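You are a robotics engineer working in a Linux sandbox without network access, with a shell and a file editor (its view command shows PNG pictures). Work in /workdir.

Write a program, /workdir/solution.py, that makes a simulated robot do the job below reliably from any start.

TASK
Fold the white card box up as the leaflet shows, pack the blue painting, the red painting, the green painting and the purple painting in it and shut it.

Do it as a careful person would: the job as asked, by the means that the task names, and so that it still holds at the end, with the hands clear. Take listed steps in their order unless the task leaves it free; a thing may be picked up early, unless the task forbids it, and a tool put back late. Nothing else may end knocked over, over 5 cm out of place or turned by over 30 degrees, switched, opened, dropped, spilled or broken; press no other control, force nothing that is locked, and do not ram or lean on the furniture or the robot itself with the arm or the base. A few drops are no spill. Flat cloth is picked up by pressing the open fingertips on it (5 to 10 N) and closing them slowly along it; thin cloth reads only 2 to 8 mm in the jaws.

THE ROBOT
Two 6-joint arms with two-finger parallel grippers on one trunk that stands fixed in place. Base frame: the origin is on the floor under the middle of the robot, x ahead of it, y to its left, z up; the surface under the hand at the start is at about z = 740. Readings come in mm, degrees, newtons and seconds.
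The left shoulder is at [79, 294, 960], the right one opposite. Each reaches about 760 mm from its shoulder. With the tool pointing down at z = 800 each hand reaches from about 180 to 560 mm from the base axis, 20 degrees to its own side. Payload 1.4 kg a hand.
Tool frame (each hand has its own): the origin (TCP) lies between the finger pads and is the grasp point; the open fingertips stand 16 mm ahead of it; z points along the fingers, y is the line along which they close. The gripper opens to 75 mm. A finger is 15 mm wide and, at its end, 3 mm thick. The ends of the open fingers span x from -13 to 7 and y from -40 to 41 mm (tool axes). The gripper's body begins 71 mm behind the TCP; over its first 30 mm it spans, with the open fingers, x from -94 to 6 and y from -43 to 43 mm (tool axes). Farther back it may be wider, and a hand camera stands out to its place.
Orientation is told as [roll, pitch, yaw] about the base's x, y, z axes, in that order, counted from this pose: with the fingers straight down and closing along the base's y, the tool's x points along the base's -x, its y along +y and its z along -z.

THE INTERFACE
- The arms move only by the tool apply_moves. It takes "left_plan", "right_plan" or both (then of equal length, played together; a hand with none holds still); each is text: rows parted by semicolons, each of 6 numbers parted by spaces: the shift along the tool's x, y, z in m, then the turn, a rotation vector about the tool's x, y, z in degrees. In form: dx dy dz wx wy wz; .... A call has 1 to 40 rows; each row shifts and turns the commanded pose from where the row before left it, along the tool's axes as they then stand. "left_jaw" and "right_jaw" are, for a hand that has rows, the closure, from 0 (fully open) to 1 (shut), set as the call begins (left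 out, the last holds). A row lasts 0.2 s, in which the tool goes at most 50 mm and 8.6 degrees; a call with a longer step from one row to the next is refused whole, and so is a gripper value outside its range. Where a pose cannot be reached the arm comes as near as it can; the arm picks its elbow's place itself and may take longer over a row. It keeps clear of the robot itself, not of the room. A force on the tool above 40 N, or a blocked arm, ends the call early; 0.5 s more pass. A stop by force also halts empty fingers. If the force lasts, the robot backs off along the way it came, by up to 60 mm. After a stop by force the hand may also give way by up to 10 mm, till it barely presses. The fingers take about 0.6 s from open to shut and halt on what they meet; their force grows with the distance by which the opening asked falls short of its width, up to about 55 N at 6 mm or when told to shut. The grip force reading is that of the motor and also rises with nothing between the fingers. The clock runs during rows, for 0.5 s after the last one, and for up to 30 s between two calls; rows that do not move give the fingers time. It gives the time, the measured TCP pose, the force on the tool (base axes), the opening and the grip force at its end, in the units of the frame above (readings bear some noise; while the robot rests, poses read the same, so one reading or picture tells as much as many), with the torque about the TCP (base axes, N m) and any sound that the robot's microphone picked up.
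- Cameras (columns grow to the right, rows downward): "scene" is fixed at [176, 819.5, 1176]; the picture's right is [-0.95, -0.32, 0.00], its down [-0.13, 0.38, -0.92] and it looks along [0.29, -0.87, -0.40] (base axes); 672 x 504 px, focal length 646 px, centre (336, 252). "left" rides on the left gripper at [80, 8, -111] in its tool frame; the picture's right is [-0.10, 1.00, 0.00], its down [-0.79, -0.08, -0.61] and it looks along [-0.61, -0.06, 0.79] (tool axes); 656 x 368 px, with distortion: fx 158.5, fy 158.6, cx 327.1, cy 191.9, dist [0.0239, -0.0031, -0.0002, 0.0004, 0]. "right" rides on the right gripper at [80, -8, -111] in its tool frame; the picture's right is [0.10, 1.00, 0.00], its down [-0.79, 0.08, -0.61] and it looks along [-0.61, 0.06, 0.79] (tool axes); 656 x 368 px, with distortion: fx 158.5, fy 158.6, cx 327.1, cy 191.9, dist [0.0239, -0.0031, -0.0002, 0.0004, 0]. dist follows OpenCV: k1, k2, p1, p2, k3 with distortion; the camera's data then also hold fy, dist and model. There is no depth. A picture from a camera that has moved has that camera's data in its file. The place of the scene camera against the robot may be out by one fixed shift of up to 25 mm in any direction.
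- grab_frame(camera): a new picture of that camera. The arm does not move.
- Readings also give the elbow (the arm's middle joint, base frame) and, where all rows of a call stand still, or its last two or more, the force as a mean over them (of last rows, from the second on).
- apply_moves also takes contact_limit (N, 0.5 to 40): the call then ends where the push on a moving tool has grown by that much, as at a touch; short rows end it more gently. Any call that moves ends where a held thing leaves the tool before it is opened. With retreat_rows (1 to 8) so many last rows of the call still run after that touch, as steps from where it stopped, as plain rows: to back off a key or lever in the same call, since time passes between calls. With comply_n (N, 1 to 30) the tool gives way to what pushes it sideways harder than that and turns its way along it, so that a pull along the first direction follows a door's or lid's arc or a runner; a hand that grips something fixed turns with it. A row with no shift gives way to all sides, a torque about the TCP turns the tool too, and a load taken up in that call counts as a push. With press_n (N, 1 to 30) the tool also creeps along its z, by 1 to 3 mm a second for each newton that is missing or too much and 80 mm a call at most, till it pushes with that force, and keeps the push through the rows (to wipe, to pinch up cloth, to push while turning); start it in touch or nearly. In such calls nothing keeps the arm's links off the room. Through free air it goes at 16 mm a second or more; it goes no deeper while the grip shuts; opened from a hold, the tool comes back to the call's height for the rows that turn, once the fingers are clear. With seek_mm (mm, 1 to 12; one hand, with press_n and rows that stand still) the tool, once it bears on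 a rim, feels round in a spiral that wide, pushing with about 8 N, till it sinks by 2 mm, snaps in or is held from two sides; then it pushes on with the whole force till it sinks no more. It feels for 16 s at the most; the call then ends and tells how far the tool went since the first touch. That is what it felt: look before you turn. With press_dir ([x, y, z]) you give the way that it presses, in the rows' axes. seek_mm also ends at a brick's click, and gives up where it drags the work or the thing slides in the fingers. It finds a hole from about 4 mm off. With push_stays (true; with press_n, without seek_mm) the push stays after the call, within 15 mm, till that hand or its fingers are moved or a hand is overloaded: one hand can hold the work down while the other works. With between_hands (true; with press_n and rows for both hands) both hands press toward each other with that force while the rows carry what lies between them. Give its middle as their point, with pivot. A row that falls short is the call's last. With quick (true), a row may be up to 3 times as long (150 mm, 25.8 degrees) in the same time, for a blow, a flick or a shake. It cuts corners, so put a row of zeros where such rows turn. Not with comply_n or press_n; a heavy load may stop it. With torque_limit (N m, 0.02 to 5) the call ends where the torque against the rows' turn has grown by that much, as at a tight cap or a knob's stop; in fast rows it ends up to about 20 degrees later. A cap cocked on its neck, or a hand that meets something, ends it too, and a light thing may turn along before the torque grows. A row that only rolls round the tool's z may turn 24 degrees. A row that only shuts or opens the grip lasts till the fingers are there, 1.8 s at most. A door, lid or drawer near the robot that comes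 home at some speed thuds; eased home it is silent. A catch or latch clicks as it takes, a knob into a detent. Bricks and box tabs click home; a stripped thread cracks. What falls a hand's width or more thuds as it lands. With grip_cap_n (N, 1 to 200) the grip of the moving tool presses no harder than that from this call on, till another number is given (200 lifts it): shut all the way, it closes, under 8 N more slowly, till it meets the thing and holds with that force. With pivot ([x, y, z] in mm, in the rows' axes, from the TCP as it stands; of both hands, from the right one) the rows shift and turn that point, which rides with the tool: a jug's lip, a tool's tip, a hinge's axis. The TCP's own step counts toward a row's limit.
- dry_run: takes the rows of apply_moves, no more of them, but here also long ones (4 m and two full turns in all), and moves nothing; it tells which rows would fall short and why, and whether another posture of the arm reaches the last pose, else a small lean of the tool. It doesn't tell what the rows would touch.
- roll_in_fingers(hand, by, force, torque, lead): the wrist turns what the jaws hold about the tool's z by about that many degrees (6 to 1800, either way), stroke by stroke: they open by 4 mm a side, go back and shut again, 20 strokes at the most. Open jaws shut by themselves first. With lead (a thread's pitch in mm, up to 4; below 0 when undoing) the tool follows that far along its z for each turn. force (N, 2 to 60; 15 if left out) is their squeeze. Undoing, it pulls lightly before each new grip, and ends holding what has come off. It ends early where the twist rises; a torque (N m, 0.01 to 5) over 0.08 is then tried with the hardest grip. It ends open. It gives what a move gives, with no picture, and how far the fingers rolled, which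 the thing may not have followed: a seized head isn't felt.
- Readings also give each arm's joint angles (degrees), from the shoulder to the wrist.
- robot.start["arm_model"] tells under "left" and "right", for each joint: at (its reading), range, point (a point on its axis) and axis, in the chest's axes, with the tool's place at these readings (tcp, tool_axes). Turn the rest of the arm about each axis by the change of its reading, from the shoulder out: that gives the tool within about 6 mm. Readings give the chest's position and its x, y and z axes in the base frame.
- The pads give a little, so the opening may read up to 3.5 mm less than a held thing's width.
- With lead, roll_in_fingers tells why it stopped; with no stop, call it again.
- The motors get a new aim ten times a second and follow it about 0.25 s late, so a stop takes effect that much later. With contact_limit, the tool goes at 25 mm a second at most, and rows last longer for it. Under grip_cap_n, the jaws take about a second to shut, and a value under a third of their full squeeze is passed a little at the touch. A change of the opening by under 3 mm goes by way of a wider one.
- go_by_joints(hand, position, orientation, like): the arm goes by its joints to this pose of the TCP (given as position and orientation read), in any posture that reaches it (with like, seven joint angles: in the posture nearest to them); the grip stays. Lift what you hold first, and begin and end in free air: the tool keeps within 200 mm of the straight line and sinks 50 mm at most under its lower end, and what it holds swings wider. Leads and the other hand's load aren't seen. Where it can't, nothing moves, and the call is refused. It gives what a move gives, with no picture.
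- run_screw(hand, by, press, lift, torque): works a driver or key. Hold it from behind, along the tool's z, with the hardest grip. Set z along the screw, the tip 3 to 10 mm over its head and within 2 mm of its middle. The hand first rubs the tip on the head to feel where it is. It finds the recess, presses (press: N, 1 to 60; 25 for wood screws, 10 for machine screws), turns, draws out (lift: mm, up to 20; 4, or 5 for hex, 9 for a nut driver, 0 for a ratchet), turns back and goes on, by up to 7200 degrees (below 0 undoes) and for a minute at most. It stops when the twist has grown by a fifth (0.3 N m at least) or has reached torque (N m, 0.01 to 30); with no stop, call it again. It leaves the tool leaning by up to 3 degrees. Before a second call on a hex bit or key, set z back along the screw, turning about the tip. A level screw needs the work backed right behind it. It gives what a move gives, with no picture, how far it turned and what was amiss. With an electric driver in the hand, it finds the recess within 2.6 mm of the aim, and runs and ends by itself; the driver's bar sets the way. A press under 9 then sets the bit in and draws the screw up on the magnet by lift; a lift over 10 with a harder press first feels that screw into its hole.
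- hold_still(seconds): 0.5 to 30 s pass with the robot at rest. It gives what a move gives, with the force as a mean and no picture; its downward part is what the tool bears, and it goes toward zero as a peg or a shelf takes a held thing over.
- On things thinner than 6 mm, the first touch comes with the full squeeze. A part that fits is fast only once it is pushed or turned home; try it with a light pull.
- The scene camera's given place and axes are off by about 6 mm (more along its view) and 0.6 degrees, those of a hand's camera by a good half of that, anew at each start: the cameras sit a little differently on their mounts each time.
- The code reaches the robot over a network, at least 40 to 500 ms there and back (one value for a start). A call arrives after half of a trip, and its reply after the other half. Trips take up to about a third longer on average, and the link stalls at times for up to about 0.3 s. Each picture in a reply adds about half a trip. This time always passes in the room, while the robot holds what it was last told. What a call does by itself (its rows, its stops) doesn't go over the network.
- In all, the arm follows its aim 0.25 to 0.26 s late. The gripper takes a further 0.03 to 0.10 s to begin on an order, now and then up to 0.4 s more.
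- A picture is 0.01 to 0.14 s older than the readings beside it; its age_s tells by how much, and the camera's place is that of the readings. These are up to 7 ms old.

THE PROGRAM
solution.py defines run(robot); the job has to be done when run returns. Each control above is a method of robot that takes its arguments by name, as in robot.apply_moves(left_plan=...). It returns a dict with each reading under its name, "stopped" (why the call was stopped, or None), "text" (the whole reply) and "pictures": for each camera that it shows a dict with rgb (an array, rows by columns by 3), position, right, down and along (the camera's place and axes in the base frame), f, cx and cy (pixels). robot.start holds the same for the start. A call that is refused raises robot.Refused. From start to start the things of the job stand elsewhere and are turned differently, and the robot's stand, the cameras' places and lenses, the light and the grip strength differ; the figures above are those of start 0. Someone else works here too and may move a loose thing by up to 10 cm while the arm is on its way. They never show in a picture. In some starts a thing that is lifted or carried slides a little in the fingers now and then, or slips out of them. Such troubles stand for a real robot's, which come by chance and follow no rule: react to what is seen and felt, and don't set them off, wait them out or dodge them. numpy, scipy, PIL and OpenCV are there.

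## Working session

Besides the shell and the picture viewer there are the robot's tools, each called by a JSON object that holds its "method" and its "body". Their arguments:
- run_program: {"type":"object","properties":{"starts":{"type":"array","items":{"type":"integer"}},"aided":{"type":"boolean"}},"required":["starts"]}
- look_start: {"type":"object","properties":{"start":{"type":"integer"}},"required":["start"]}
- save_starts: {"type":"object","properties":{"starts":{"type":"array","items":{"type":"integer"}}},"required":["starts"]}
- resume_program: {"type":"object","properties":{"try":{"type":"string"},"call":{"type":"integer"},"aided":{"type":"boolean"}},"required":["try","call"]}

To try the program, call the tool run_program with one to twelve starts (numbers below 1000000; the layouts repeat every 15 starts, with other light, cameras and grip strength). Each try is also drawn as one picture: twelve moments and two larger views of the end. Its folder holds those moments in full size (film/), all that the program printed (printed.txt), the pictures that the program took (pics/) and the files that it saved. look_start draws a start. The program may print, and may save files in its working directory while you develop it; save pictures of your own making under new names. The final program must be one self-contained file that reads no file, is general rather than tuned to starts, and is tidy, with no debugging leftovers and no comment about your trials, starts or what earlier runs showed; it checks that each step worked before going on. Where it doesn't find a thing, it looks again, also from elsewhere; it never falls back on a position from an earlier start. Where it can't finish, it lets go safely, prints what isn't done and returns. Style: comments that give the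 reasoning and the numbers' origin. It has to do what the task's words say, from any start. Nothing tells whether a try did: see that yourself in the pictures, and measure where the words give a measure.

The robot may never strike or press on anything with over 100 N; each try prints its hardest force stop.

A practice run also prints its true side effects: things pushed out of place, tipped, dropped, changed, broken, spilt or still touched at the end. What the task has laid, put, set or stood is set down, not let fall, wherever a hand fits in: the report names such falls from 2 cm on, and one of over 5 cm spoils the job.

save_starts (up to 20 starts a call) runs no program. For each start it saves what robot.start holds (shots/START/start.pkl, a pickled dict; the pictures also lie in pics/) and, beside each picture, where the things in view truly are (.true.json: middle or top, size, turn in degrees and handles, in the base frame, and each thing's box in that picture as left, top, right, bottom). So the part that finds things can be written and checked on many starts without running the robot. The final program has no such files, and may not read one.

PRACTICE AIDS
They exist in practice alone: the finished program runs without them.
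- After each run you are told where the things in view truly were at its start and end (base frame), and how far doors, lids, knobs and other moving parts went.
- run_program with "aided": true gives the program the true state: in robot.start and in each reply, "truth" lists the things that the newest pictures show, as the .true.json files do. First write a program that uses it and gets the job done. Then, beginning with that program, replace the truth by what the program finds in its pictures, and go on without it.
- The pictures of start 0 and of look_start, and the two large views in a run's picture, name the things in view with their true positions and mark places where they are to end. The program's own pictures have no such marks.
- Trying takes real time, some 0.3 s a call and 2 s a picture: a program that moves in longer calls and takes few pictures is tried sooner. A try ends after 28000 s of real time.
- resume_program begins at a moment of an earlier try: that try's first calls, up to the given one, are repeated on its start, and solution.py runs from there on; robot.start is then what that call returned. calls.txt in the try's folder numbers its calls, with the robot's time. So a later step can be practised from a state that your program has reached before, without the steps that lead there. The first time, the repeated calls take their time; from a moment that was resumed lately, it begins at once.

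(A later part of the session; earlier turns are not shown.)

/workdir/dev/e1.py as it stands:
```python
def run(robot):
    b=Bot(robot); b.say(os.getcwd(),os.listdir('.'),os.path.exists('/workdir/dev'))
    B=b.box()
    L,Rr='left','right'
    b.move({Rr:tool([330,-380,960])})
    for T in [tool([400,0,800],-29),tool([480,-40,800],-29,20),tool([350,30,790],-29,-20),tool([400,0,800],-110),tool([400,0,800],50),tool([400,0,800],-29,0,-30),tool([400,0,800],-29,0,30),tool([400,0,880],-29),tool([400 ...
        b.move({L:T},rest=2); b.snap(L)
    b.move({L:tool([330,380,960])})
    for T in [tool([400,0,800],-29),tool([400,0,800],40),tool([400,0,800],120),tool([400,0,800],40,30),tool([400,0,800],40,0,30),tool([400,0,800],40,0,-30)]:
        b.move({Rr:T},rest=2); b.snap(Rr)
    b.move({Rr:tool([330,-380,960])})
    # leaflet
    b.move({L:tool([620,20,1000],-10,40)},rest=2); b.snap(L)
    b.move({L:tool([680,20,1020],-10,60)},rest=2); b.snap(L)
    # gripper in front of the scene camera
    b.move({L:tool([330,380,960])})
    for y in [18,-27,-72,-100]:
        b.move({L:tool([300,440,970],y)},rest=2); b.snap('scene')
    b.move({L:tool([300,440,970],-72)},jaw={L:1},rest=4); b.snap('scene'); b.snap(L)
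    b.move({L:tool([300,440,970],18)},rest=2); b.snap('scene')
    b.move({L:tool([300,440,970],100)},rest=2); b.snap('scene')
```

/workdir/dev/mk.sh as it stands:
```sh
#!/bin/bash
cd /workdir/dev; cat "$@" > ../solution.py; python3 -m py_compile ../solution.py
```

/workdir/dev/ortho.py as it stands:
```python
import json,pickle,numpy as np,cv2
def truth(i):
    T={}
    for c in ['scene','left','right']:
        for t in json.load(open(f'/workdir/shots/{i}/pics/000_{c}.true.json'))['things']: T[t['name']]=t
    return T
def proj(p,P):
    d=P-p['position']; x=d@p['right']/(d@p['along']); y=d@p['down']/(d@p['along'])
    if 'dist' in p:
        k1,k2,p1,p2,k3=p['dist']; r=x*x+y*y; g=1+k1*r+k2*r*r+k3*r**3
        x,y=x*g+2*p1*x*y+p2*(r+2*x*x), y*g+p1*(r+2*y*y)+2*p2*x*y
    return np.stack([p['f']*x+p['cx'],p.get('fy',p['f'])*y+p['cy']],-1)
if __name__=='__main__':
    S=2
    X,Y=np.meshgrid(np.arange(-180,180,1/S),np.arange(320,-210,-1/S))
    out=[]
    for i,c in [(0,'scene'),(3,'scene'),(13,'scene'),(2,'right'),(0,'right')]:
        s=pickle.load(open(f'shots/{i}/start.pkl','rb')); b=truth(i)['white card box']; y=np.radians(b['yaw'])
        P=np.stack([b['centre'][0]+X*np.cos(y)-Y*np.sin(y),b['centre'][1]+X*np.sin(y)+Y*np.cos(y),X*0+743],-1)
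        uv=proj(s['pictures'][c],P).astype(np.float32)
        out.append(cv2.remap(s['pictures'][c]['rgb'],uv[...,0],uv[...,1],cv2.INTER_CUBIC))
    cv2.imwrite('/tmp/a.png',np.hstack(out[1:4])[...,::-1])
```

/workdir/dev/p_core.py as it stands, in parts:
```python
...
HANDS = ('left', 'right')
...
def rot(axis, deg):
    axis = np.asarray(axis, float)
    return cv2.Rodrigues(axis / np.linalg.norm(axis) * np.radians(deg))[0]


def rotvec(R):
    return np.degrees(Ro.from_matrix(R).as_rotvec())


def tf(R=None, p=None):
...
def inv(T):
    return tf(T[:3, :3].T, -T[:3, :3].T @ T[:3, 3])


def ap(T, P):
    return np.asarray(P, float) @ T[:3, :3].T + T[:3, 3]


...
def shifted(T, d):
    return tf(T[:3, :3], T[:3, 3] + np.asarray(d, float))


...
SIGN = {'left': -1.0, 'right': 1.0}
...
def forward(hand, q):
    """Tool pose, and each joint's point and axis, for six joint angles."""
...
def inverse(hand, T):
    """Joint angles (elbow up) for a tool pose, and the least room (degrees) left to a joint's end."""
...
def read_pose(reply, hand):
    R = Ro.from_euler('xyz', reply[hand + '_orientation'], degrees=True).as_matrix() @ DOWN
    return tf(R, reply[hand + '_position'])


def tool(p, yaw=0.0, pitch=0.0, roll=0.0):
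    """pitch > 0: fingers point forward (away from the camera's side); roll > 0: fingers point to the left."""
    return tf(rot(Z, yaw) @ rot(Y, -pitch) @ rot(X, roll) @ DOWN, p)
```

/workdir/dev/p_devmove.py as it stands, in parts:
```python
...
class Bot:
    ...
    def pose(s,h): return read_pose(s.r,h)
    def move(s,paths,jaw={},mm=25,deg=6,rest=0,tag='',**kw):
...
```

View /tmp/a.png

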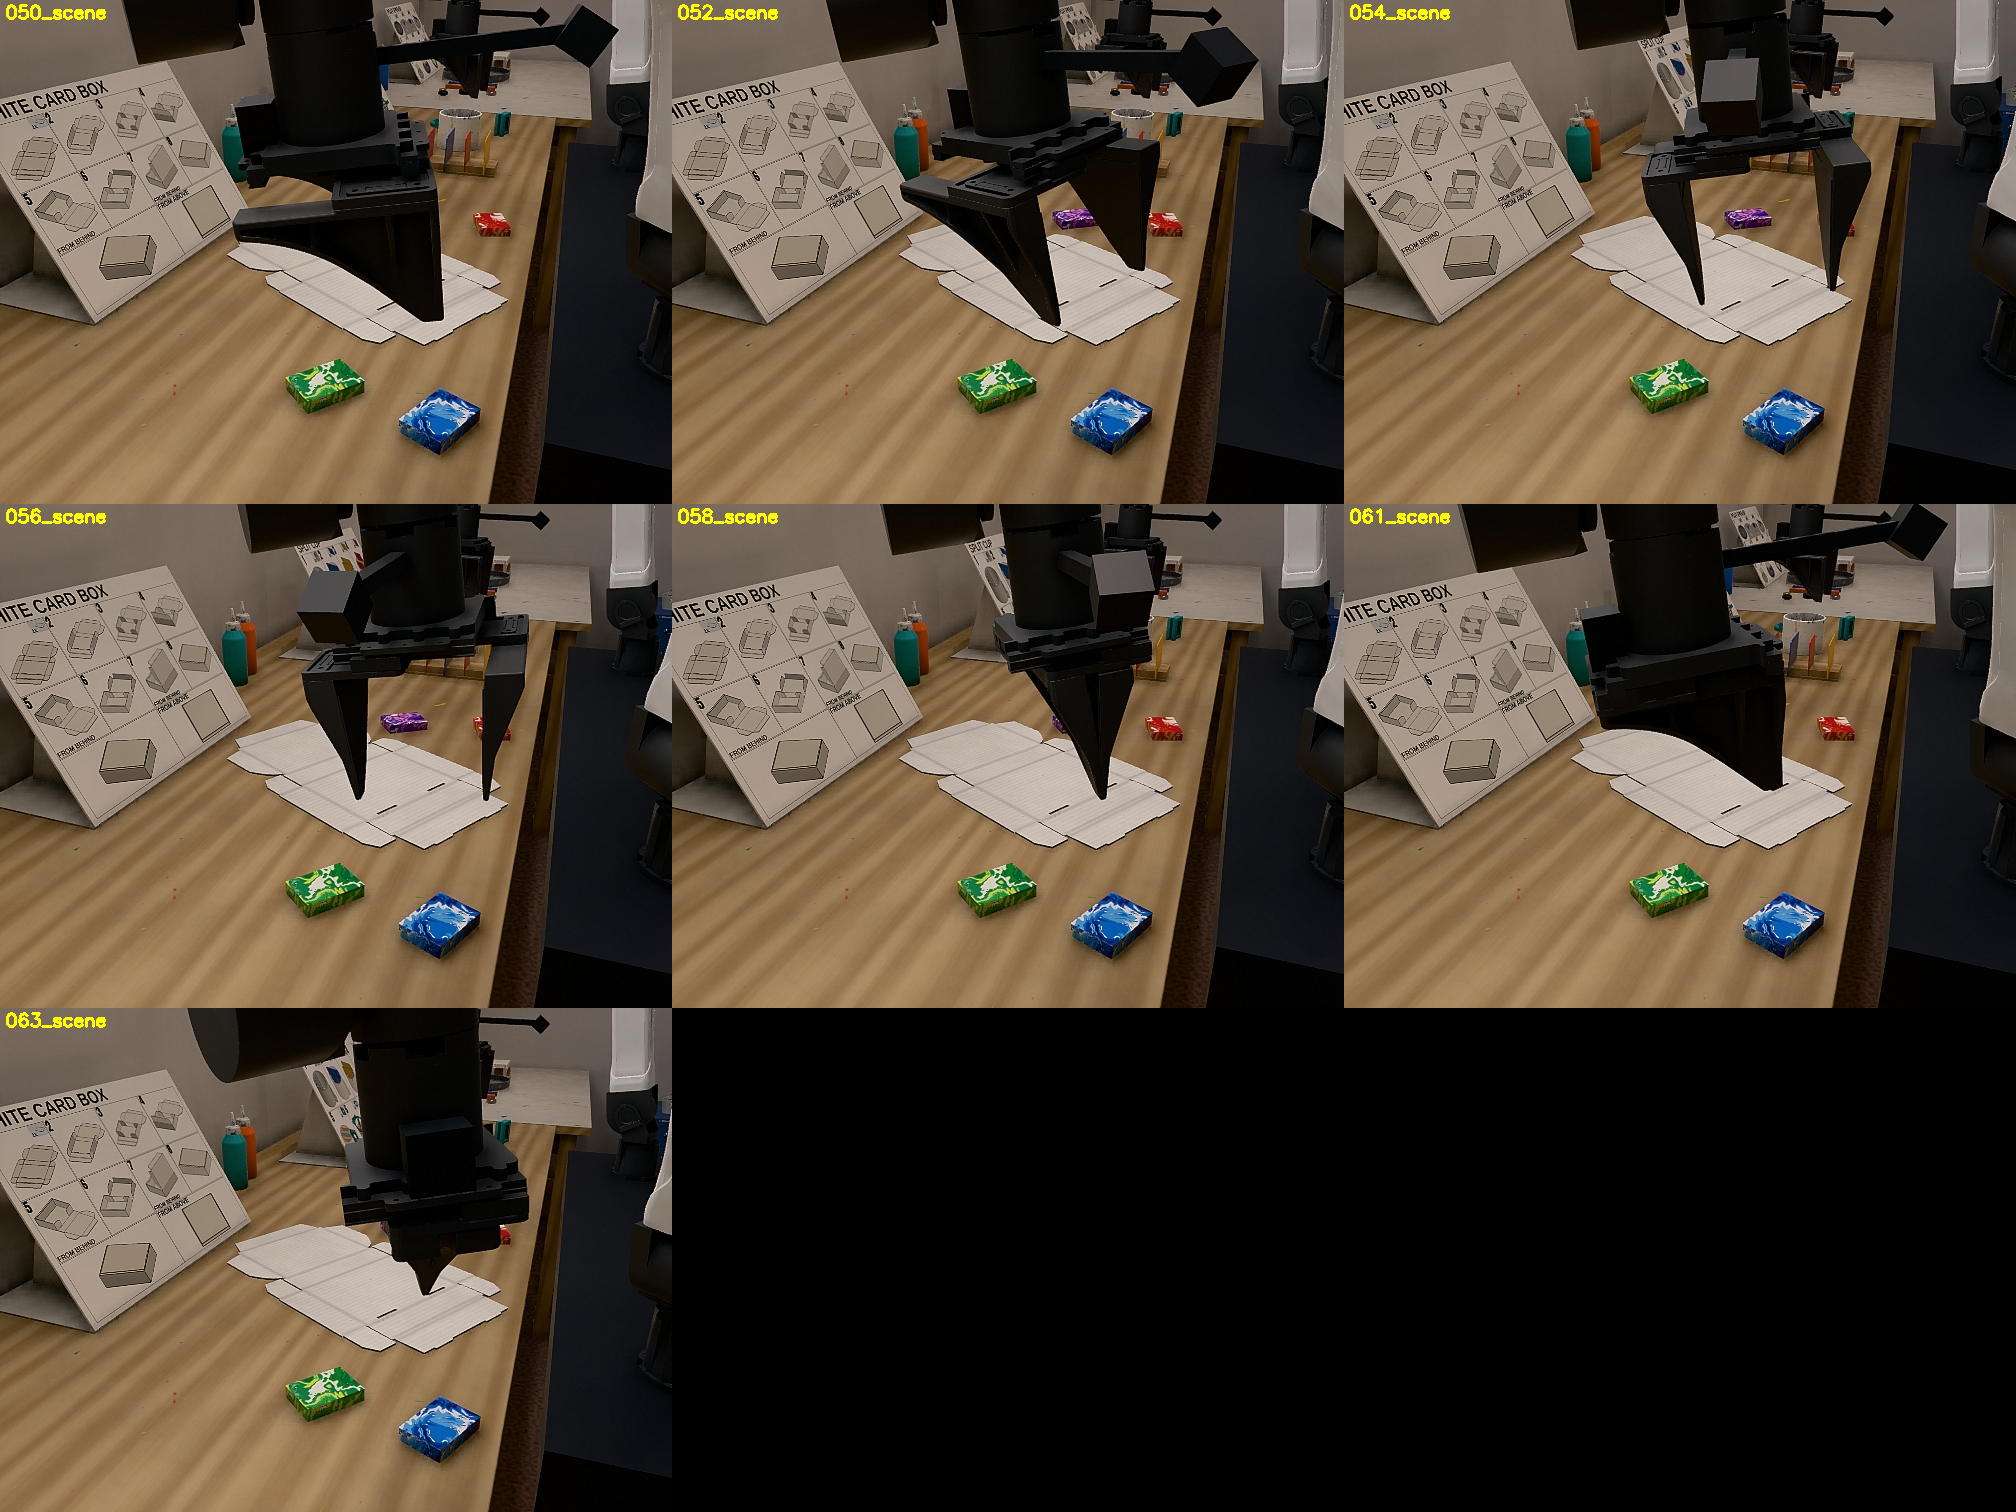

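```bash
cd /workdir; cat > /tmp/f.py <<'E'
import sys; sys.path.insert(0,'dev')
from p_core import *
from ortho import proj
import pickle
out=[]
for n,mode in [(40,'side'),(46,'front'),(51,'side0')]:
    d=pickle.load(open('runs/004_start0/snap_%03d.pkl'%n,'rb')); T=read_pose(d['r'],'left'); S=3
    A,Zz=np.meshgrid(np.arange(-115,115,1/S),np.arange(-190,40,1/S))
    P=np.stack({'side':[A,A*0+40,Zz],'side0':[A,A*0,Zz],'front':[A*0+6,A,Zz]}[mode],-1)
    uv=proj(d['pic'],ap(T,P)).astype(np.float32)
    im=cv2.remap(d['pic']['rgb'],uv[...,0],uv[...,1],cv2.INTER_CUBIC); im=(255*(im/255.)**0.5).astype(np.uint8)
    for a in range(-100,101,20):
        cv2.line(im,((a+115)*S,0),((a+115)*S,999),(0,255,0),1); cv2.putText(im,str(a),((a+115)*S,12),0,0.45,(255,255,0))
    for z in range(-180,40,20):
        cv2.line(im,(0,(z+190)*S),(999,(z+190)*S),(0,255,0),1); cv2.putText(im,str(z),(0,(z+190)*S),0,0.45,(255,255,0))
    out.append(im)
cv2.imwrite('/tmp/a.png',np.hstack(out)[...,::-1])
E
python3 /tmp/f.py
```

```text
(no output)
```

View /tmp/a.png

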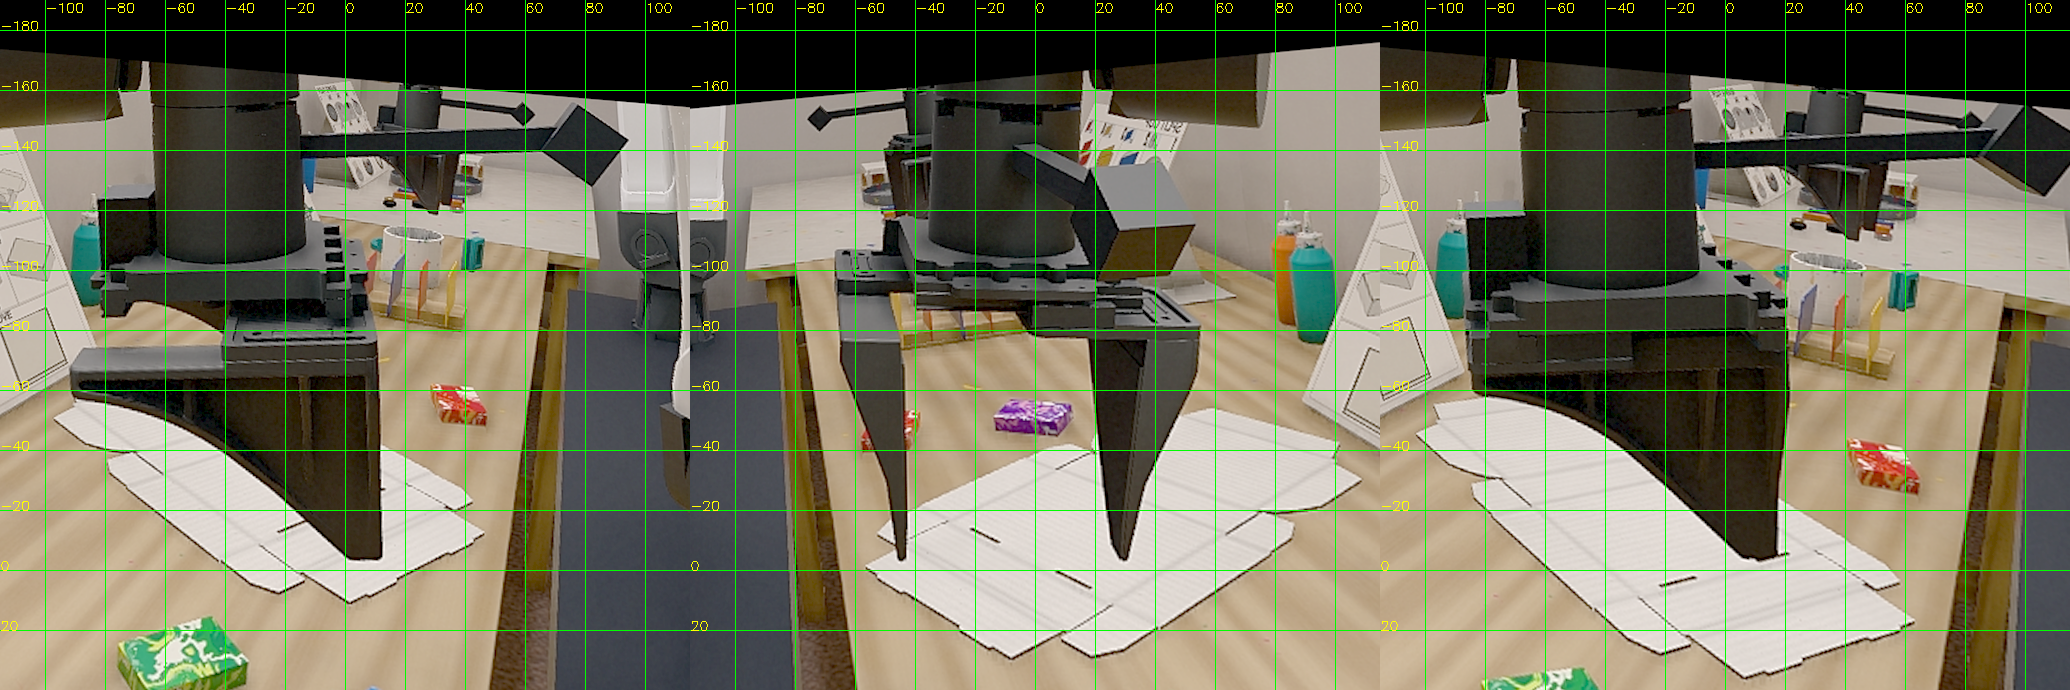

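```bash
cd /workdir; cat > dev/fit_outline.py <<'E'
import sys; sys.path.insert(0,'/workdir/dev')
from p_core import *
import pickle,glob
from scipy.ndimage import map_coordinates, gaussian_filter
from scipy.optimize import least_squares
np.set_printoptions(precision=1,suppress=True,linewidth=200)
def campose(p): return tf(Ro.from_matrix(np.array([p['right'],p['down'],p['along']]).T).as_matrix(),p['position'])
def pj(p,Pc):
    z=np.maximum(Pc[...,2],1e-3); x=Pc[...,0]/z;y=Pc[...,1]/z
    if 'dist' in p:
        k1,k2,p1,p2,k3=p['dist']; r=np.minimum(x*x+y*y,8); g=1+k1*r+k2*r*r+k3*r**3
        x,y=x*g+2*p1*x*y+p2*(r+2*x*x), y*g+p1*(r+2*y*y)+2*p2*x*y
    return np.stack([p['f']*x+p['cx'],p.get('fy',p['f'])*y+p['cy']],-1)
# right half, counter-clockwise chains (card on the left)
CH=[[(0,-161),(36,-161)],[(38,-163.5),(67,-163.5)],[(69,-161),(86,-161),(88,-120)],[(95,-121),(124,-121),(133.5,-107),(133.5,-68)],[(134.7,-65),(134.7,65)],[(133.5,68),(133.5,100),(124,114),(95,114)],
    [(100,121),(112,135),(122,158),(122,225),(91,235)],[(84,242),(72,275),(0,275)]]
def samples(CH):
    P=[];N=[]
    for ch in CH:
        for a,b,n in [(np.array(a,float),np.array(b,float),12) for a,b in zip(ch,ch[1:])]:
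            t=(np.arange(n)+1.5)/(n+2); d=(b-a)/np.linalg.norm(b-a)
            for s in (1,-1):
                P.append((a+t[:,None]*(b-a))*[s,1]); N.append(np.tile([d[1]*s,-d[0]],(n,1)))
    P=np.vstack(P);N=np.vstack(N); return np.c_[P,np.full(len(P),3.)],np.c_[N,np.zeros(len(N))]
def measure(p,C,P,N,R):
    g=p['g']; Ci=inv(C); Pc=ap(Ci,P); uv=pj(p,Pc); tg=pj(p,ap(Ci,P+np.cross(Z,N)*0.1))-uv; n=np.c_[tg[:,1],-tg[:,0]]; n/=np.linalg.norm(n,axis=1)[:,None]+1e-12
    n*=np.sign(((pj(p,ap(Ci,P+N*0.1))-uv)*n).sum(1))[:,None]
    s=np.arange(-R-2,R+2.01,0.5); pts=uv[:,None]+s[None,:,None]*n[:,None]
    v=map_coordinates(g,[pts[...,1],pts[...,0]],order=1,cval=np.nan); dark=map_coordinates(p['dark'],[pts[...,1],pts[...,0]],order=0,cval=1).any(1)
    d=v[:,:-4]-v[:,4:]; d=np.nan_to_num(d); k=np.clip(d.argmax(1),1,d.shape[1]-2); i=np.arange(len(k))
    a,b,c=d[i,k-1],d[i,k],d[i,k+1]; off=s[k+2]+0.5*np.clip(0.5*(a-c)/(a-2*b+c-1e-9),-1,1)
    ok=(b>22)&~dark&(Pc[:,2]>20)&(np.hypot(Pc[:,0],Pc[:,1])<2.6*Pc[:,2])
    return ok,uv+off[:,None]*n,n
def pert(C,x): return tf(C[:3,:3]@cv2.Rodrigues(x[:3]*0.01)[0],C[:3,3]+x[3:6])
def prep(p):
    p['g']=gaussian_filter(p['rgb'][...,2].astype(float),0.6)
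    p['dark']=cv2.dilate(cv2.morphologyEx((p['rgb'].max(2)<55).astype(np.uint8),cv2.MORPH_OPEN,np.ones((7,7))),np.ones((5,5)))
def fitcam(p,C,P,N,Rs=(20,14,10,6,4,3,2)):
    for R in Rs:
        ok,uv,n=measure(p,C,P,N,R)
        f=lambda x:np.r_[((pj(p,ap(inv(pert(C,x)),P[ok]))-uv[ok])*n[ok]).sum(1),x*0.05]
        r=least_squares(f,np.zeros(6),loss='cauchy',f_scale=R/4); C=pert(C,r.x)
    return C,ok.sum(),np.median(np.abs(r.fun[:-6]))
if __name__=='__main__':
    B=tf(rot(Z,-119.3),[398,3,740]); D=[]
    P,N=samples(CH)
    for f in sorted(glob.glob('/workdir/runs/004_start0/snap*'))[:15]:
        d=pickle.load(open(f,'rb')); p=d['pic']; prep(p); d['C0']=inv(B)@campose(p)
        d['C'],k,e=fitcam(p,d['C0'],P,N); D.append(d)
    for it in range(3):
        P,N=samples(CH); M=[measure(d['pic'],d['C'],P,N,3) for d in D]
        v0=np.array([v for ch in CH for v in ch],float)
        def un(x):
            v=(v0+x[:v0.size].reshape(-1,2)).tolist(); o=[]
            for ch in CH: o.append(v[:len(ch)]); v=v[len(ch):]
            return o
        def f(x):
            P,N=samples(un(x)); r=[x[:v0.size]*0.3]
            for j,(d,(ok,uv,n)) in enumerate(zip(D,M)):
                r.append(((pj(d['pic'],ap(inv(pert(d['C'],x[v0.size+6*j:][:6])),P[ok]))-uv[ok])*n[ok]).sum(1))
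            return np.concatenate(r)
        r=least_squares(f,np.zeros(v0.size+6*len(D)),loss='soft_l1',f_scale=0.4,max_nfev=8)
        CH=un(r.x)
        for j,d in enumerate(D): d['C']=pert(d['C'],r.x[v0.size+6*j:][:6])
        print(np.median(np.abs(r.fun)))
    print([np.round(c,1).tolist() for c in CH])
    S=3; Xg,Yg=np.meshgrid(np.arange(-150,150,1/S),np.arange(290,-175,-1/S)); G=np.stack([Xg,Yg,Xg*0+3],-1); acc=0;W=0
    for d in D:
        p=d['pic']; T=read_pose(d['r'],d['cam']); Tt=B@d['C']@inv(campose(p))@T
        print(d['cam'],np.delete(d['r'][d['cam']+'_joint angles'],2),'dp',Tt[:3,3]-T[:3,3],'dR',rotvec(Tt[:3,:3]@T[:3,:3].T),fitcam(p,d['C'],P,N,(2,))[1:])
        Pc=ap(inv(d['C']),G); uv=pj(p,Pc).astype(np.float32)
        w=cv2.remap(1-p['dark'].astype(np.float32),uv[...,0],uv[...,1],cv2.INTER_LINEAR)*(Pc[...,2]>10)*(np.hypot(Pc[...,0],Pc[...,1])<2.5*Pc[...,2])*(d['C'][2,3]/np.maximum(Pc[...,2],20)**3*1e4)**2
        acc=acc+w[...,None]*cv2.remap(p['rgb'],uv[...,0],uv[...,1],cv2.INTER_CUBIC);W=W+w
    im=(acc/(W[...,None]+1e-12)).astype(np.uint8)
    for a in range(-140,150,20): cv2.line(im,((a+150)*S,0),((a+150)*S,8),(255,0,0)); cv2.putText(im,str(a),((a+150)*S-10,22),0,0.4,(255,0,0))
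    for a in range(-160,290,20): cv2.line(im,(0,(290-a)*S),(8,(290-a)*S),(255,0,0)); cv2.putText(im,str(a),(10,(290-a)*S+4),0,0.4,(255,0,0))
    cv2.imwrite('/tmp/a.png',im[...,::-1]); pickle.dump(D,open('/tmp/D.pkl','wb'))
E
time python3 dev/fit_outline.py
```

```text
0.09584428329532606
0.080340254905351
0.07314035693268515
[[[0.0, -161.6], [36.0, -161.6]], [[38.0, -164.6], [67.0, -164.5]], [[69.0, -161.6], [86.3, -161.6], [89.3, -120.2]], [[95.0, -123.2], [123.2, -123.1], [133.2, -102.8], [133.2, -68.1]], [[135.1, -64.9], [135.2, 65.0]], [[133.3, 68.0], [133.3, 96.1], [123.2, 116.4], [95.2, 116.5]], [[98.9, 122.0], [110.8, 135.0], [122.7, 156.9], [122.6, 220.8], [90.6, 233.2]], [[82.5, 241.5], [70.9, 276.0], [-0.0, 276.2]]]
left [40.1 59.7 55.5 64.1 90.1 11.5] dp [ 2.3 15.8  1.8] dR [ 2.4  3.2 -3. ] (np.int64(93), np.float64(0.05504845519938492))
left [39.6 61.  52.6 46.4 93.3 10. ] dp [-1.1 15.6 -5.8] dR [ 3.6  3.1 -3.6] (np.int64(181), np.float64(0.06684870526633406))
left [40.3 70.2 43.4 81.4 86.5 10.6] dp [ 5.3 14.8  5.6] dR [ 1.5  3.3 -2.6] (np.int64(223), np.float64(0.0830525411629943))
left [ 46.3  54.2  68.5  58.1  90.4 -63.4] dp [ 7.8 16.6 -0.9] dR [ 2.8  3.6 -3.1] (np.int64(239), np.float64(0.07610090333537443))
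left [36.2 50.2 75.7 55.1 90.1 85.6] dp [-0.8  9.3  0.1] dR [ 2.3  3.5 -3.4] (np.int64(260), np.float64(0.05799368285084471))
left [30.8 57.7 64.6 56.  60.5  2.5] dp [-35.3  27.3   3.7] dR [ 1.7 -1.6 -2.1] (np.int64(108), np.float64(0.8169354095343984))
left [ 49.2  76.8  26.6  78.  117.6  23.1] dp [ 49.8  50.7 -54.4] dR [  6.1  -2.5 -12.4] (np.int64(57), np.float64(0.38569008481414113))
left [40.6 59.4 38.1 81.3 90.5 11.8] dp [-0.1 14.2  0.5] dR [ 2.4  3.1 -3.3] (np.int64(172), np.float64(0.08164131860957322))
left [40.5 60.5 54.7 64.7 90.5 11.8] dp [ 0.6 14.3  1.5] dR [ 2.5  3.3 -3.3] (np.int64(92), np.float64(0.05588470382526002))
right [36.3 52.5 69.  57.7 90.  65.2] dp [0.9 3.3 3.7] dR [ 1.5 -0.6 -3.9] (np.int64(86), np.float64(0.08220377523804623))
right [41.1 60.3 53.9 65.3 90.   1.4] dp [-6.   0.9  2.4] dR [ 1.2 -0.2 -4.1] (np.int64(272), np.float64(0.05465050132046444))
right [ 46.6  52.8  70.7  57.4  90.1 -72.6] dp [-5.4 -7.2  1.6] dR [ 0.9 -0.1 -4.1] (np.int64(178), np.float64(0.09419750682847647))
right [ 41.8  34.6 105.6  10.6  90.5   1.1] dp [-9.6  1.2  2.8] dR [ 2.3  1.1 -2.7] (np.int64(248), np.float64(0.07926799288536782))
right [32.  64.9 49.9 69.4 60.6 -9.1] dp [-4.6  0.1  5.4] dR [ 0.   0.8 -3.2] (np.int64(176), np.float64(0.057689511668402464))
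right [ 50.7  67.4  44.9  73.2 119.   12.1] dp [-7.   2.6 -3.4] dR [ 2.7 -1.3 -3.7] (np.int64(287), np.float64(0.06999094965609892))
real	0m7.925s
user	0m10.177s
sys	0m0.407s
```

View /tmp/a.png

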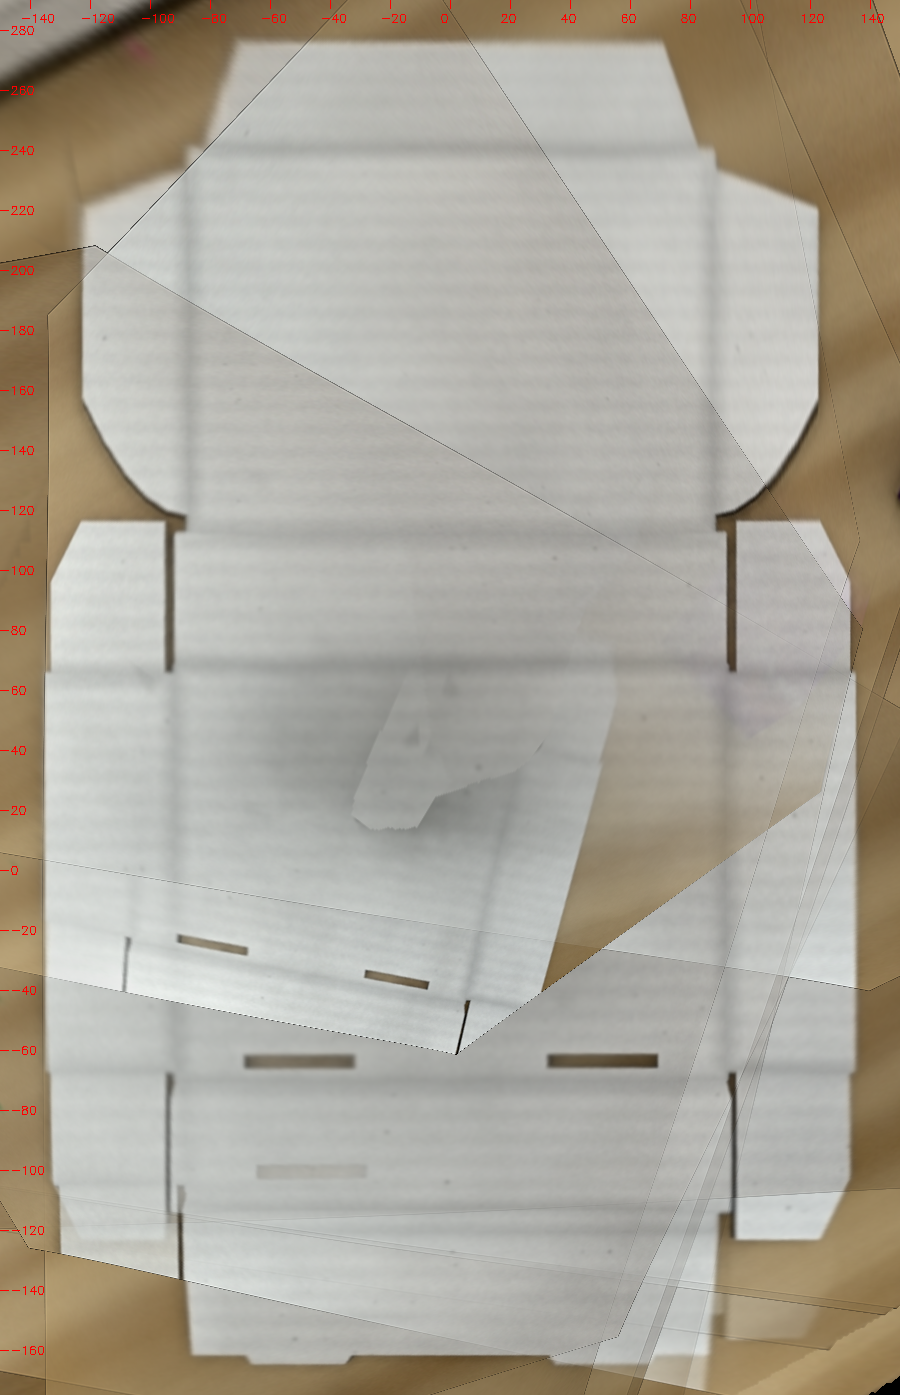

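```bash
cd /workdir; cat > /tmp/m.py <<'E'
import sys; sys.path.insert(0,'/workdir/dev')
from fit_outline import *
D=pickle.load(open('/tmp/D.pkl','rb')); D=[d for i,d in enumerate(D) if i not in(5,6)]
S=5; xs=np.arange(-150,150,1/S); ys=np.arange(290,-175,-1/S); Xg,Yg=np.meshgrid(xs,ys); G=np.stack([Xg,Yg,Xg*0+3],-1); acc=0;W=0
for d in D:
    p=d['pic']; Pc=ap(inv(d['C']),G); uv=pj(p,Pc).astype(np.float32)
    w=cv2.remap(1-p['dark'].astype(np.float32),uv[...,0],uv[...,1],cv2.INTER_LINEAR)*(Pc[...,2]>10)*(np.hypot(Pc[...,0],Pc[...,1])<2.5*Pc[...,2])*(d['C'][2,3]/np.maximum(Pc[...,2],20)**3*1e4)**2
    acc=acc+w*cv2.remap(p['rgb'][...,2],uv[...,0],uv[...,1],cv2.INTER_CUBIC);W=W+w
im=acc/(W+1e-12)
def prof(axis,a,b,c,d):
    if axis=='x': m=(xs>=a)&(xs<=b); return xs[m],im[(ys>=c)&(ys<=d)][:,m].mean(0)
    m=(ys>=a)&(ys<=b); return ys[m][::-1],im[m][:,(xs>=c)&(xs<=d)].mean(1)[::-1]
def crease(*a):
    t,v=prof(*a); v=np.linspace(v[:5].mean(),v[-5:].mean(),len(v))-v; v=np.maximum(v-v.max()*0.4,0); return round((t*v).sum()/v.sum(),2)
def edges(*a):
    t,v=prof(*a); g=gaussian_filter(np.gradient(v),2); return round(t[g.argmin()],2),round(t[g.argmax()],2)
print('side',crease('x',83,101,-50,50),crease('x',-101,-83,-50,50),'wing',crease('x',79,97,140,220),crease('x',-97,-79,140,220))
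print('back',crease('y',61,78,-80,80),'front',crease('y',-78,-62,-25,25),'lid',crease('y',104,121,-70,70),'flap',crease('y',231,249,-60,60),'top',crease('y',-126,-106,-60,60),'ears',crease('y',58,75,100,128),crease('y',-75,-58,100,128))
print('slot',edges('y',-70,-56,38,62),edges('y',-70,-56,-62,-38),edges('x',25,75,-64.5,-62.5),edges('x',-75,-25,-64.5,-62.5))
print('slit',edges('x',88,100,75,108),edges('x',88,100,-110,-80),'lidside',edges('x',80,95,235,239),'tab',edges('x',25,75,-163.6,-163))
a=im[(ys<-50)&(ys>-175)][:,xs>20]; b=im[(ys<175)&(ys>50)][:,xs>20]; c=im[(ys<290)&(ys>165)][:,xs>20]
o=cv2.cvtColor(np.hstack([a,b,c]).astype(np.uint8),cv2.COLOR_GRAY2BGR)
for k,y0 in enumerate([-50,175,290]):
    w=a.shape[1]
    for x in range(20,150,10): cv2.line(o,(k*w+(x-20)*S,0),(k*w+(x-20)*S,999),(0,200,0)); cv2.putText(o,str(x),(k*w+(x-20)*S,12),0,0.4,(0,0,255))
    for y in range(y0//10*10,y0-125,-10): cv2.line(o,(k*w,(y0-y)*S),(k*w+w,(y0-y)*S),(0,200,0)); cv2.putText(o,str(y),(k*w,(y0-y)*S),0,0.4,(0,0,255))
cv2.imwrite('/tmp/a.png',o)
E
python3 /tmp/m.py
```

```text
side 91.64 -91.96 wing 87.37 -87.11
back 68.68 front -70.82 lid 112.12 flap 240.67 top -114.05 ears 65.64 -66.26
slot (np.float64(-65.8), np.float64(-61.2)) (np.float64(-66.0), np.float64(-61.4)) (np.float64(32.4), np.float64(69.2)) (np.float64(-68.8), np.float64(-31.8))
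slit (np.float64(92.0), np.float64(95.2)) (np.float64(93.6), np.float64(95.4)) lidside (np.float64(88.4), np.float64(80.2)) tab (np.float64(67.6), np.float64(34.2))Traceback (most recent call last):
  File "/tmp/m.py", line 22, in <module>
    o=cv2.cvtColor(np.hstack([a,b,c]).astype(np.uint8),cv2.COLOR_GRAY2BGR)
                   ~~~~~~~~~^^^^^^^^^
    return _nx.concatenate(arrs, 1, dtype=dtype, casting=casting)
           ~~~~~~~~~~~~~~~^^^^^^^^^^^^^^^^^^^^^^^^^^^^^^^^^^^^^^^
ValueError: all the input array dimensions except for the concatenation axis must match exactly, but along dimension 0, the array at index 0 has size 624 and the array at index 1 has size 625
```

View /tmp/a.png

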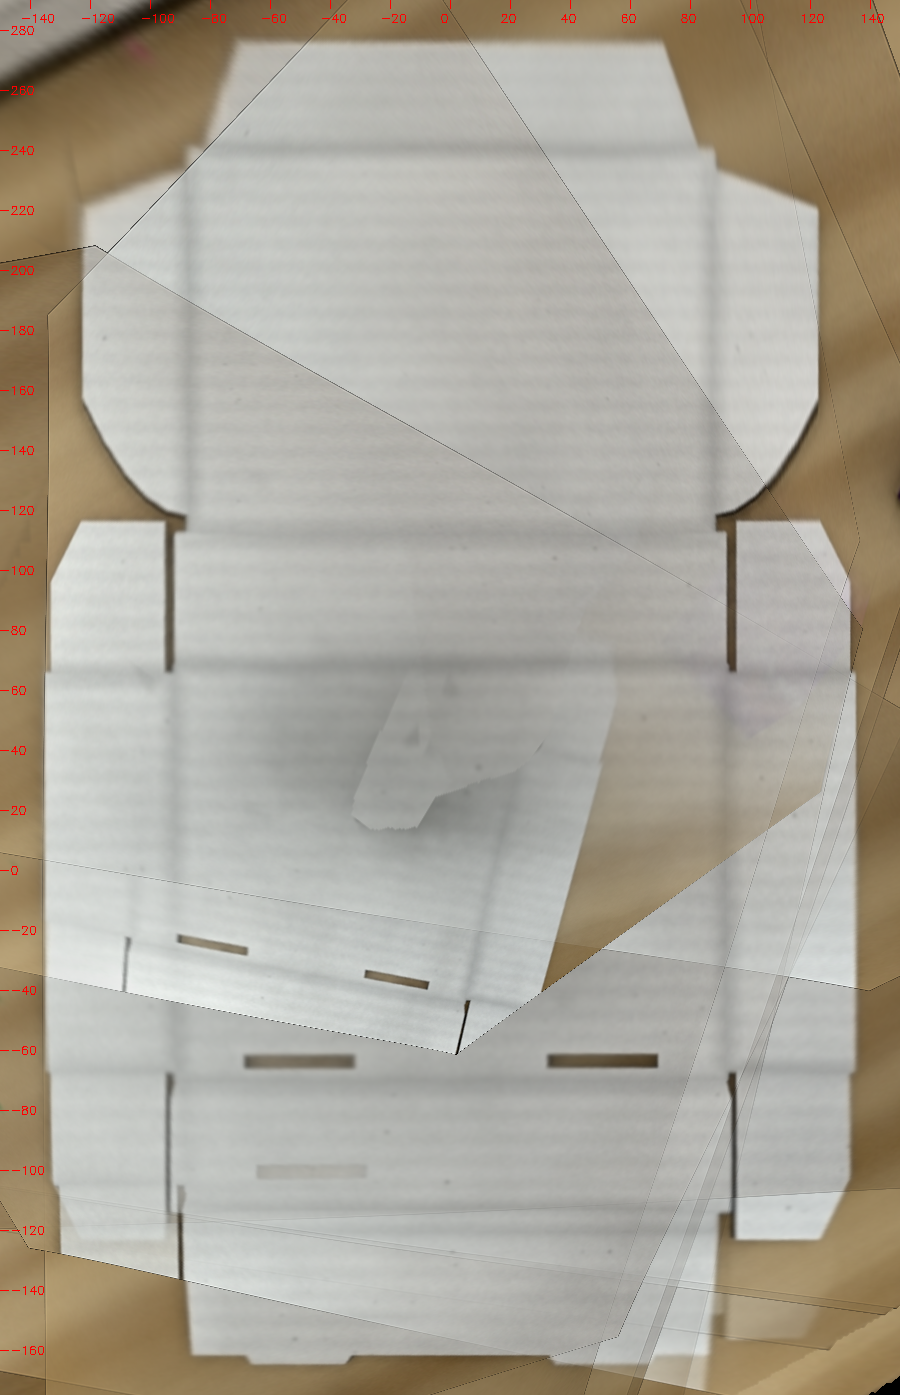

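```bash
cd /workdir; cat > /tmp/c.py <<'E'
import sys; sys.path.insert(0,'/workdir/dev')
from fit_outline import *
from ortho import truth
CH=[[(0,-160.3),(32,-160.3)],[(36,-163.2),(66,-163.2)],[(69,-160.3),(86,-160.3),(89,-119)],[(95,-122),(122.7,-122),(132.7,-101.7),(132.7,-68)],[(134.6,-65),(134.6,65)],[(132.7,68),(132.7,96.4),(122.7,116.6),(95,116.6)],
    [(98.5,122.2),(110.4,135.2),(122.2,157),(122.2,220.6),(88,234)],[(82.5,240),(70.6,275.7),(0,275.7)],[(33,-64.9),(68,-64.9)][::-1],[(33,-60.3),(68,-60.3)]]
P,N=samples(CH)
for i in [0,2,5,9]:
  s=pickle.load(open(f'shots/{i}/start.pkl','rb')); b=truth(i)['white card box']; B=tf(rot(Z,b['yaw']),[*b['centre'][:2],740])
  for c in ['left','right','scene']:
    p=s['pictures'][c]; prep(p); C,k,e=fitcam(p,inv(B)@campose(p),P,N)
    print(i,c,(B@C)[:3,3]-p['position'],rotvec((B@C)[:3,:3]@campose(p)[:3,:3].T),k,round(e,2))
D=pickle.load(open('/tmp/D.pkl','rb')); D=[d for i,d in enumerate(D) if i not in(5,6)]
for d in D: d['C'],k,e=fitcam(d['pic'],d['C'],P,N,(3,2,2))
def res(x,mode):
    B=tf(rot(Z,-119+x[0]),[398+x[1],3+x[2],740]); r=[x[:3]*1]
    for d in D:
        h=d['cam']; j=3+18*(h=='right'); q=np.delete(d['r'][h+'_joint angles'],2); T=read_pose(d['r'],h); M=inv(T)@campose(d['pic'])
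        q=inverse(h,T)[0]; Tt=forward(h,q+x[j:j+6])[0]
        C=pert(Tt@M,x[j+6:j+12]); E=B@d['C']
        r+= [(E@inv(M))[:3,3]-(C@inv(M))[:3,3],rotvec(E[:3,:3]@C[:3,:3].T)*3]
    for j in (3,21): r+=[x[j:j+6]*0.1,x[j+6:j+9]*0.8,x[j+9:j+12]*0.2,x[j+12:j+18]]
    return np.concatenate(r)
r=least_squares(res,np.zeros(39),args=(0,)); np.set_printoptions(precision=2)
print(r.x[:3],r.x[3:15],r.x[21:33],sep='\n'); print(r.fun[3:3+6*len(D)].reshape(-1,6)/[1,1,1,3,3,3])
E
python3 /tmp/c.py
```

```text
0 left [ 4.2  5.8 11.1] [ 0.8  3.5 -2.8] 342 0.1
0 right [-4.   7.4  1.7] [ 1.4 -0.6 -3.6] 373 0.08
0 scene [ 0.3 -2.  -9.2] [0.7 0.3 0.9] 456 0.06
2 left [ 8.8  5.8 -1.3] [ 2.3  1.2 -1.1] 391 0.07
2 right [-3.2 -1.9  2.7] [-0.2  1.4 -0.1] 416 0.09
2 scene [12.2  2.3 -4.9] [-0.5  0.5 -0.4] 456 0.06
5 left [-0.7  0.8 -0.3] [ 0.1 -1.4  1.1] 369 0.07
5 right [ 6.4 -6.8 -0.6] [-2.8 -0.7  3.5] 340 0.1
5 scene [10.4  5.6 -8.5] [0.1 0.5 0.5] 456 0.08
9 left [-2.2 -1.8 -1.9] [-2.4 -1.   1.9] 341 0.08
9 right [-1.9  3.  -2.9] [-0.4 -1.  -0.8] 354 0.08
9 scene [-18.1  -6.7  -0.2] [-0.1  0.1 -0.2] 424 0.08
[ 0.5  -0.38  0.29]
[-0.74  0.49 -1.06  4.63 -0.14 -2.88  0.28 -0.58  0.29 10.13 -0.65 -3.38]
[ 0.27 -1.02  1.56 -1.82 -0.53  4.73  0.57  1.94 -1.4  -0.68 -6.71  0.68]
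[[ 1.12  1.23  0.52 -0.16 -0.07  0.16]
 [-2.98  0.72 -0.8   0.24  0.08 -0.34]
 [ 2.51  0.58  0.18 -0.16 -0.56  0.44]
 [ 2.86  2.44 -0.49 -0.11  0.46  0.22]
 [-0.96 -2.99  1.12  0.39  0.01 -0.17]
 [-1.33 -1.53 -0.76 -0.04 -0.31 -0.11]
 [-0.82 -0.47  0.09 -0.05 -0.02 -0.15]
 [ 0.35  0.06  0.97 -0.11 -0.09 -0.  ]
 [ 0.06 -0.99  0.54 -0.2  -0.12 -0.16]
 [ 1.69 -0.65 -0.05  0.13  0.23 -0.19]
 [-1.56  0.98 -0.29 -0.19  0.15  0.39]
 [ 0.54 -0.74  0.07 -0.16 -0.24  0.1 ]
 [-1.1   1.08 -1.22  0.13 -0.08  0.  ]]
```

```bash
cd /workdir; cat > dev/e2.py <<'E'

def run(robot):
    b=Bot(robot); rec=[]
    rng=np.random.default_rng(0)
    def note(tag):
        for h in HANDS: rec.append((tag,h,inverse(h,b.cmd[h])[0],inverse(h,b.pose(h))[0],b.r[h+'_wrist_force'],b.cmd[h].copy(),b.pose(h)))
    C={'left':tool([400,190,830],-20,10),'right':tool([400,-190,830],20,10)}
    b.move(C); note('go')
    q0={h:inverse(h,C[h])[0] for h in HANDS}
    # all joints in small steps, forth and back
    for a in list(np.arange(0,3.1,0.3))+list(np.arange(2.7,-3.1,-0.3))+list(np.arange(-2.7,0.1,0.3)):
        b.move({h:forward(h,q0[h]+a*np.array([1,1,-1,1,1,1]))[0] for h in HANDS}); note('step')
    for k in range(24):
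        G={h:tool([400+rng.uniform(-70,70),-SIGN[h]*(200+rng.uniform(-50,50)),840+rng.uniform(-20,40)],rng.uniform(-40,40),rng.uniform(5,25),rng.uniform(-10,10)) for h in HANDS}
        b.move(G,mm=[25,8,3][k%3],deg=[6,3,2][k%3]); note('rand')
        if k%4==0:
            b.move(G,rest=4); note('rest')
    C={'left':tool([480,220,790],-20,0),'right':tool([350,-330,790],0,0)}
    b.move(C,jaw={'left':1,'right':1}); note('go')
    for z in list(range(770,735,-3))+list(range(740,775,3)):
        b.move({h:shifted(C[h],[0,0,z-790]) for h in HANDS},rest=1,tag='press'); note('press')
    pickle.dump(rec,open('rec.pkl','wb'))
E
dev/mk.sh p_core.py p_devmove.py e2.py
```

```text
(no output)
```

{"method": "run_program", "body": {"starts": [0]}}

```text
start 0: the program ran to its end; ended at 168 s after 97 calls; force stops 0; side effects: none; picture: runs/005_start0/film.png
truly, at the start (base frame, mm): white card box middle [398.0, 3.0, 741.0], turned -119.0 degrees; blue painting middle [256.0, 295.0, 748.0], turned 66.0 degrees; white card box inside top [400.0, 2.0, 743.0], turned -119.0 degrees; red painting middle [271.0, -252.0, 748.0], turned 109.0 degrees; green painting middle [384.0, 279.0, 748.0], turned -129.0 degrees; purple painting middle [421.0, -230.0, 748.0], turned -145.0 degrees; white card box left front ear middle [373.0, 147.0, 741.0], turned to -0.0 degrees (shut 90.0, open 0.0); white card box right side middle [343.0, -96.0, 741.0], turned to 0.0 degrees (shut 90.0, open 0.0); white card box right front ear middle [262.0, -50.0, 741.0], turned to -0.0 degrees (shut 90.0, open 0.0); white card box left side middle [454.0, 101.0, 741.0], turned to 0.0 degrees (shut 90.0, open 0.0); white card box inner wall middle [276.0, 72.0,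 741.0], turned to 0.0 degrees (shut 90.0, open 0.0); white card box wall top middle [298.0, 60.0, 741.0], turned to -0.0 degrees (shut 90.0, open 0.0); white card box right back ear middle [421.0, -140.0, 741.0], turned to 0.0 degrees (shut 90.0, open 0.0); white card box front wall middle [319.0, 47.0, 741.0], turned to -0.0 degrees (shut 90.0, open 0.0); white card box back wall middle [477.0, -42.0, 741.0], turned to -0.0 degrees (shut 90.0, open 0.0); white card box right lid wing middle [504.0, -175.0, 741.0], turned to 0.0 degrees (shut 90.0, open 0.0)
truly, at the end (base frame, mm): white card box middle [398.0, 3.0, 741.0], turned -119.0 degrees; blue painting middle [256.0, 295.0, 748.0], turned 66.0 degrees; white card box inside top [400.0, 2.0, 743.0], turned -119.0 degrees; red painting middle [271.0, -252.0, 748.0], turned 109.0 degrees; green painting middle [384.0, 279.0, 748.0], turned -129.0 degrees; purple painting middle [421.0, -230.0, 748.0], turned -145.0 degrees; white card box left side middle [454.0, 101.0, 741.0], turned to 0.0 degrees (shut 90.0, open 0.0); white card box left front ear middle [373.0, 147.0, 741.0], turned to -0.0 degrees (shut 90.0, open 0.0); white card box left back ear middle [532.0, 57.0, 741.0], turned to 0.0 degrees (shut 90.0, open 0.0); white card box right back ear middle [421.0, -140.0, 741.0], turned to 0.0 degrees (shut 90.0, open 0.0); white card box right lid wing middle [504.0, -175.0, 741.0], turned to 0.0 degrees (shut 90.0, open 0.0); white card box right side middle [343.0, -96.0, 741.0], turned to 0.0 degrees (shut 90.0, open 0.0); white card box front wall middle [319.0, 47.0, 741.0], turned to -0.0 degrees (shut 90.0, open 0.0); white card box wall top middle [298.0, 60.0, 741.0], turned to -0.0 degrees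 (shut 90.0, open 0.0); red divider middle [365.0, -575.0, 785.0], turned -90.0 degrees; yellow divider middle [323.0, -575.0, 785.0], turned -90.0 degrees
truly, parts that move: white card box left front ear turns from 90 (shut) to 0 (open) degrees: -0 at the start, -0 to -0 on the way, -0 at the end; white card box right side turns from 90 (shut) to 0 (open) degrees: 0 at the start, 0 to 0 on the way, 0 at the end; white card box right front ear turns from 90 (shut) to 0 (open) degrees: -0 at the start, -0 to -0 on the way, -0 at the end; white card box left side turns from 90 (shut) to 0 (open) degrees: 0 at the start, 0 to 0 on the way, 0 at the end; white card box inner wall turns from 90 (shut) to 0 (open) degrees: 0 at the start, 0 to 0 on the way, 0 at the end; white card box wall top turns from 90 (shut) to 0 (open) degrees: -0 at the start, -0 to -0 on the way, -0 at the end; white card box right back ear turns from 90 (shut) to 0 (open) degrees: 0 at the start, 0 to 0 on the way, 0 at the end; white card box front wall turns from 90 (shut) to 0 (open) degrees: -0 at the start, -0 to -0 on the way, -0 at the end
```

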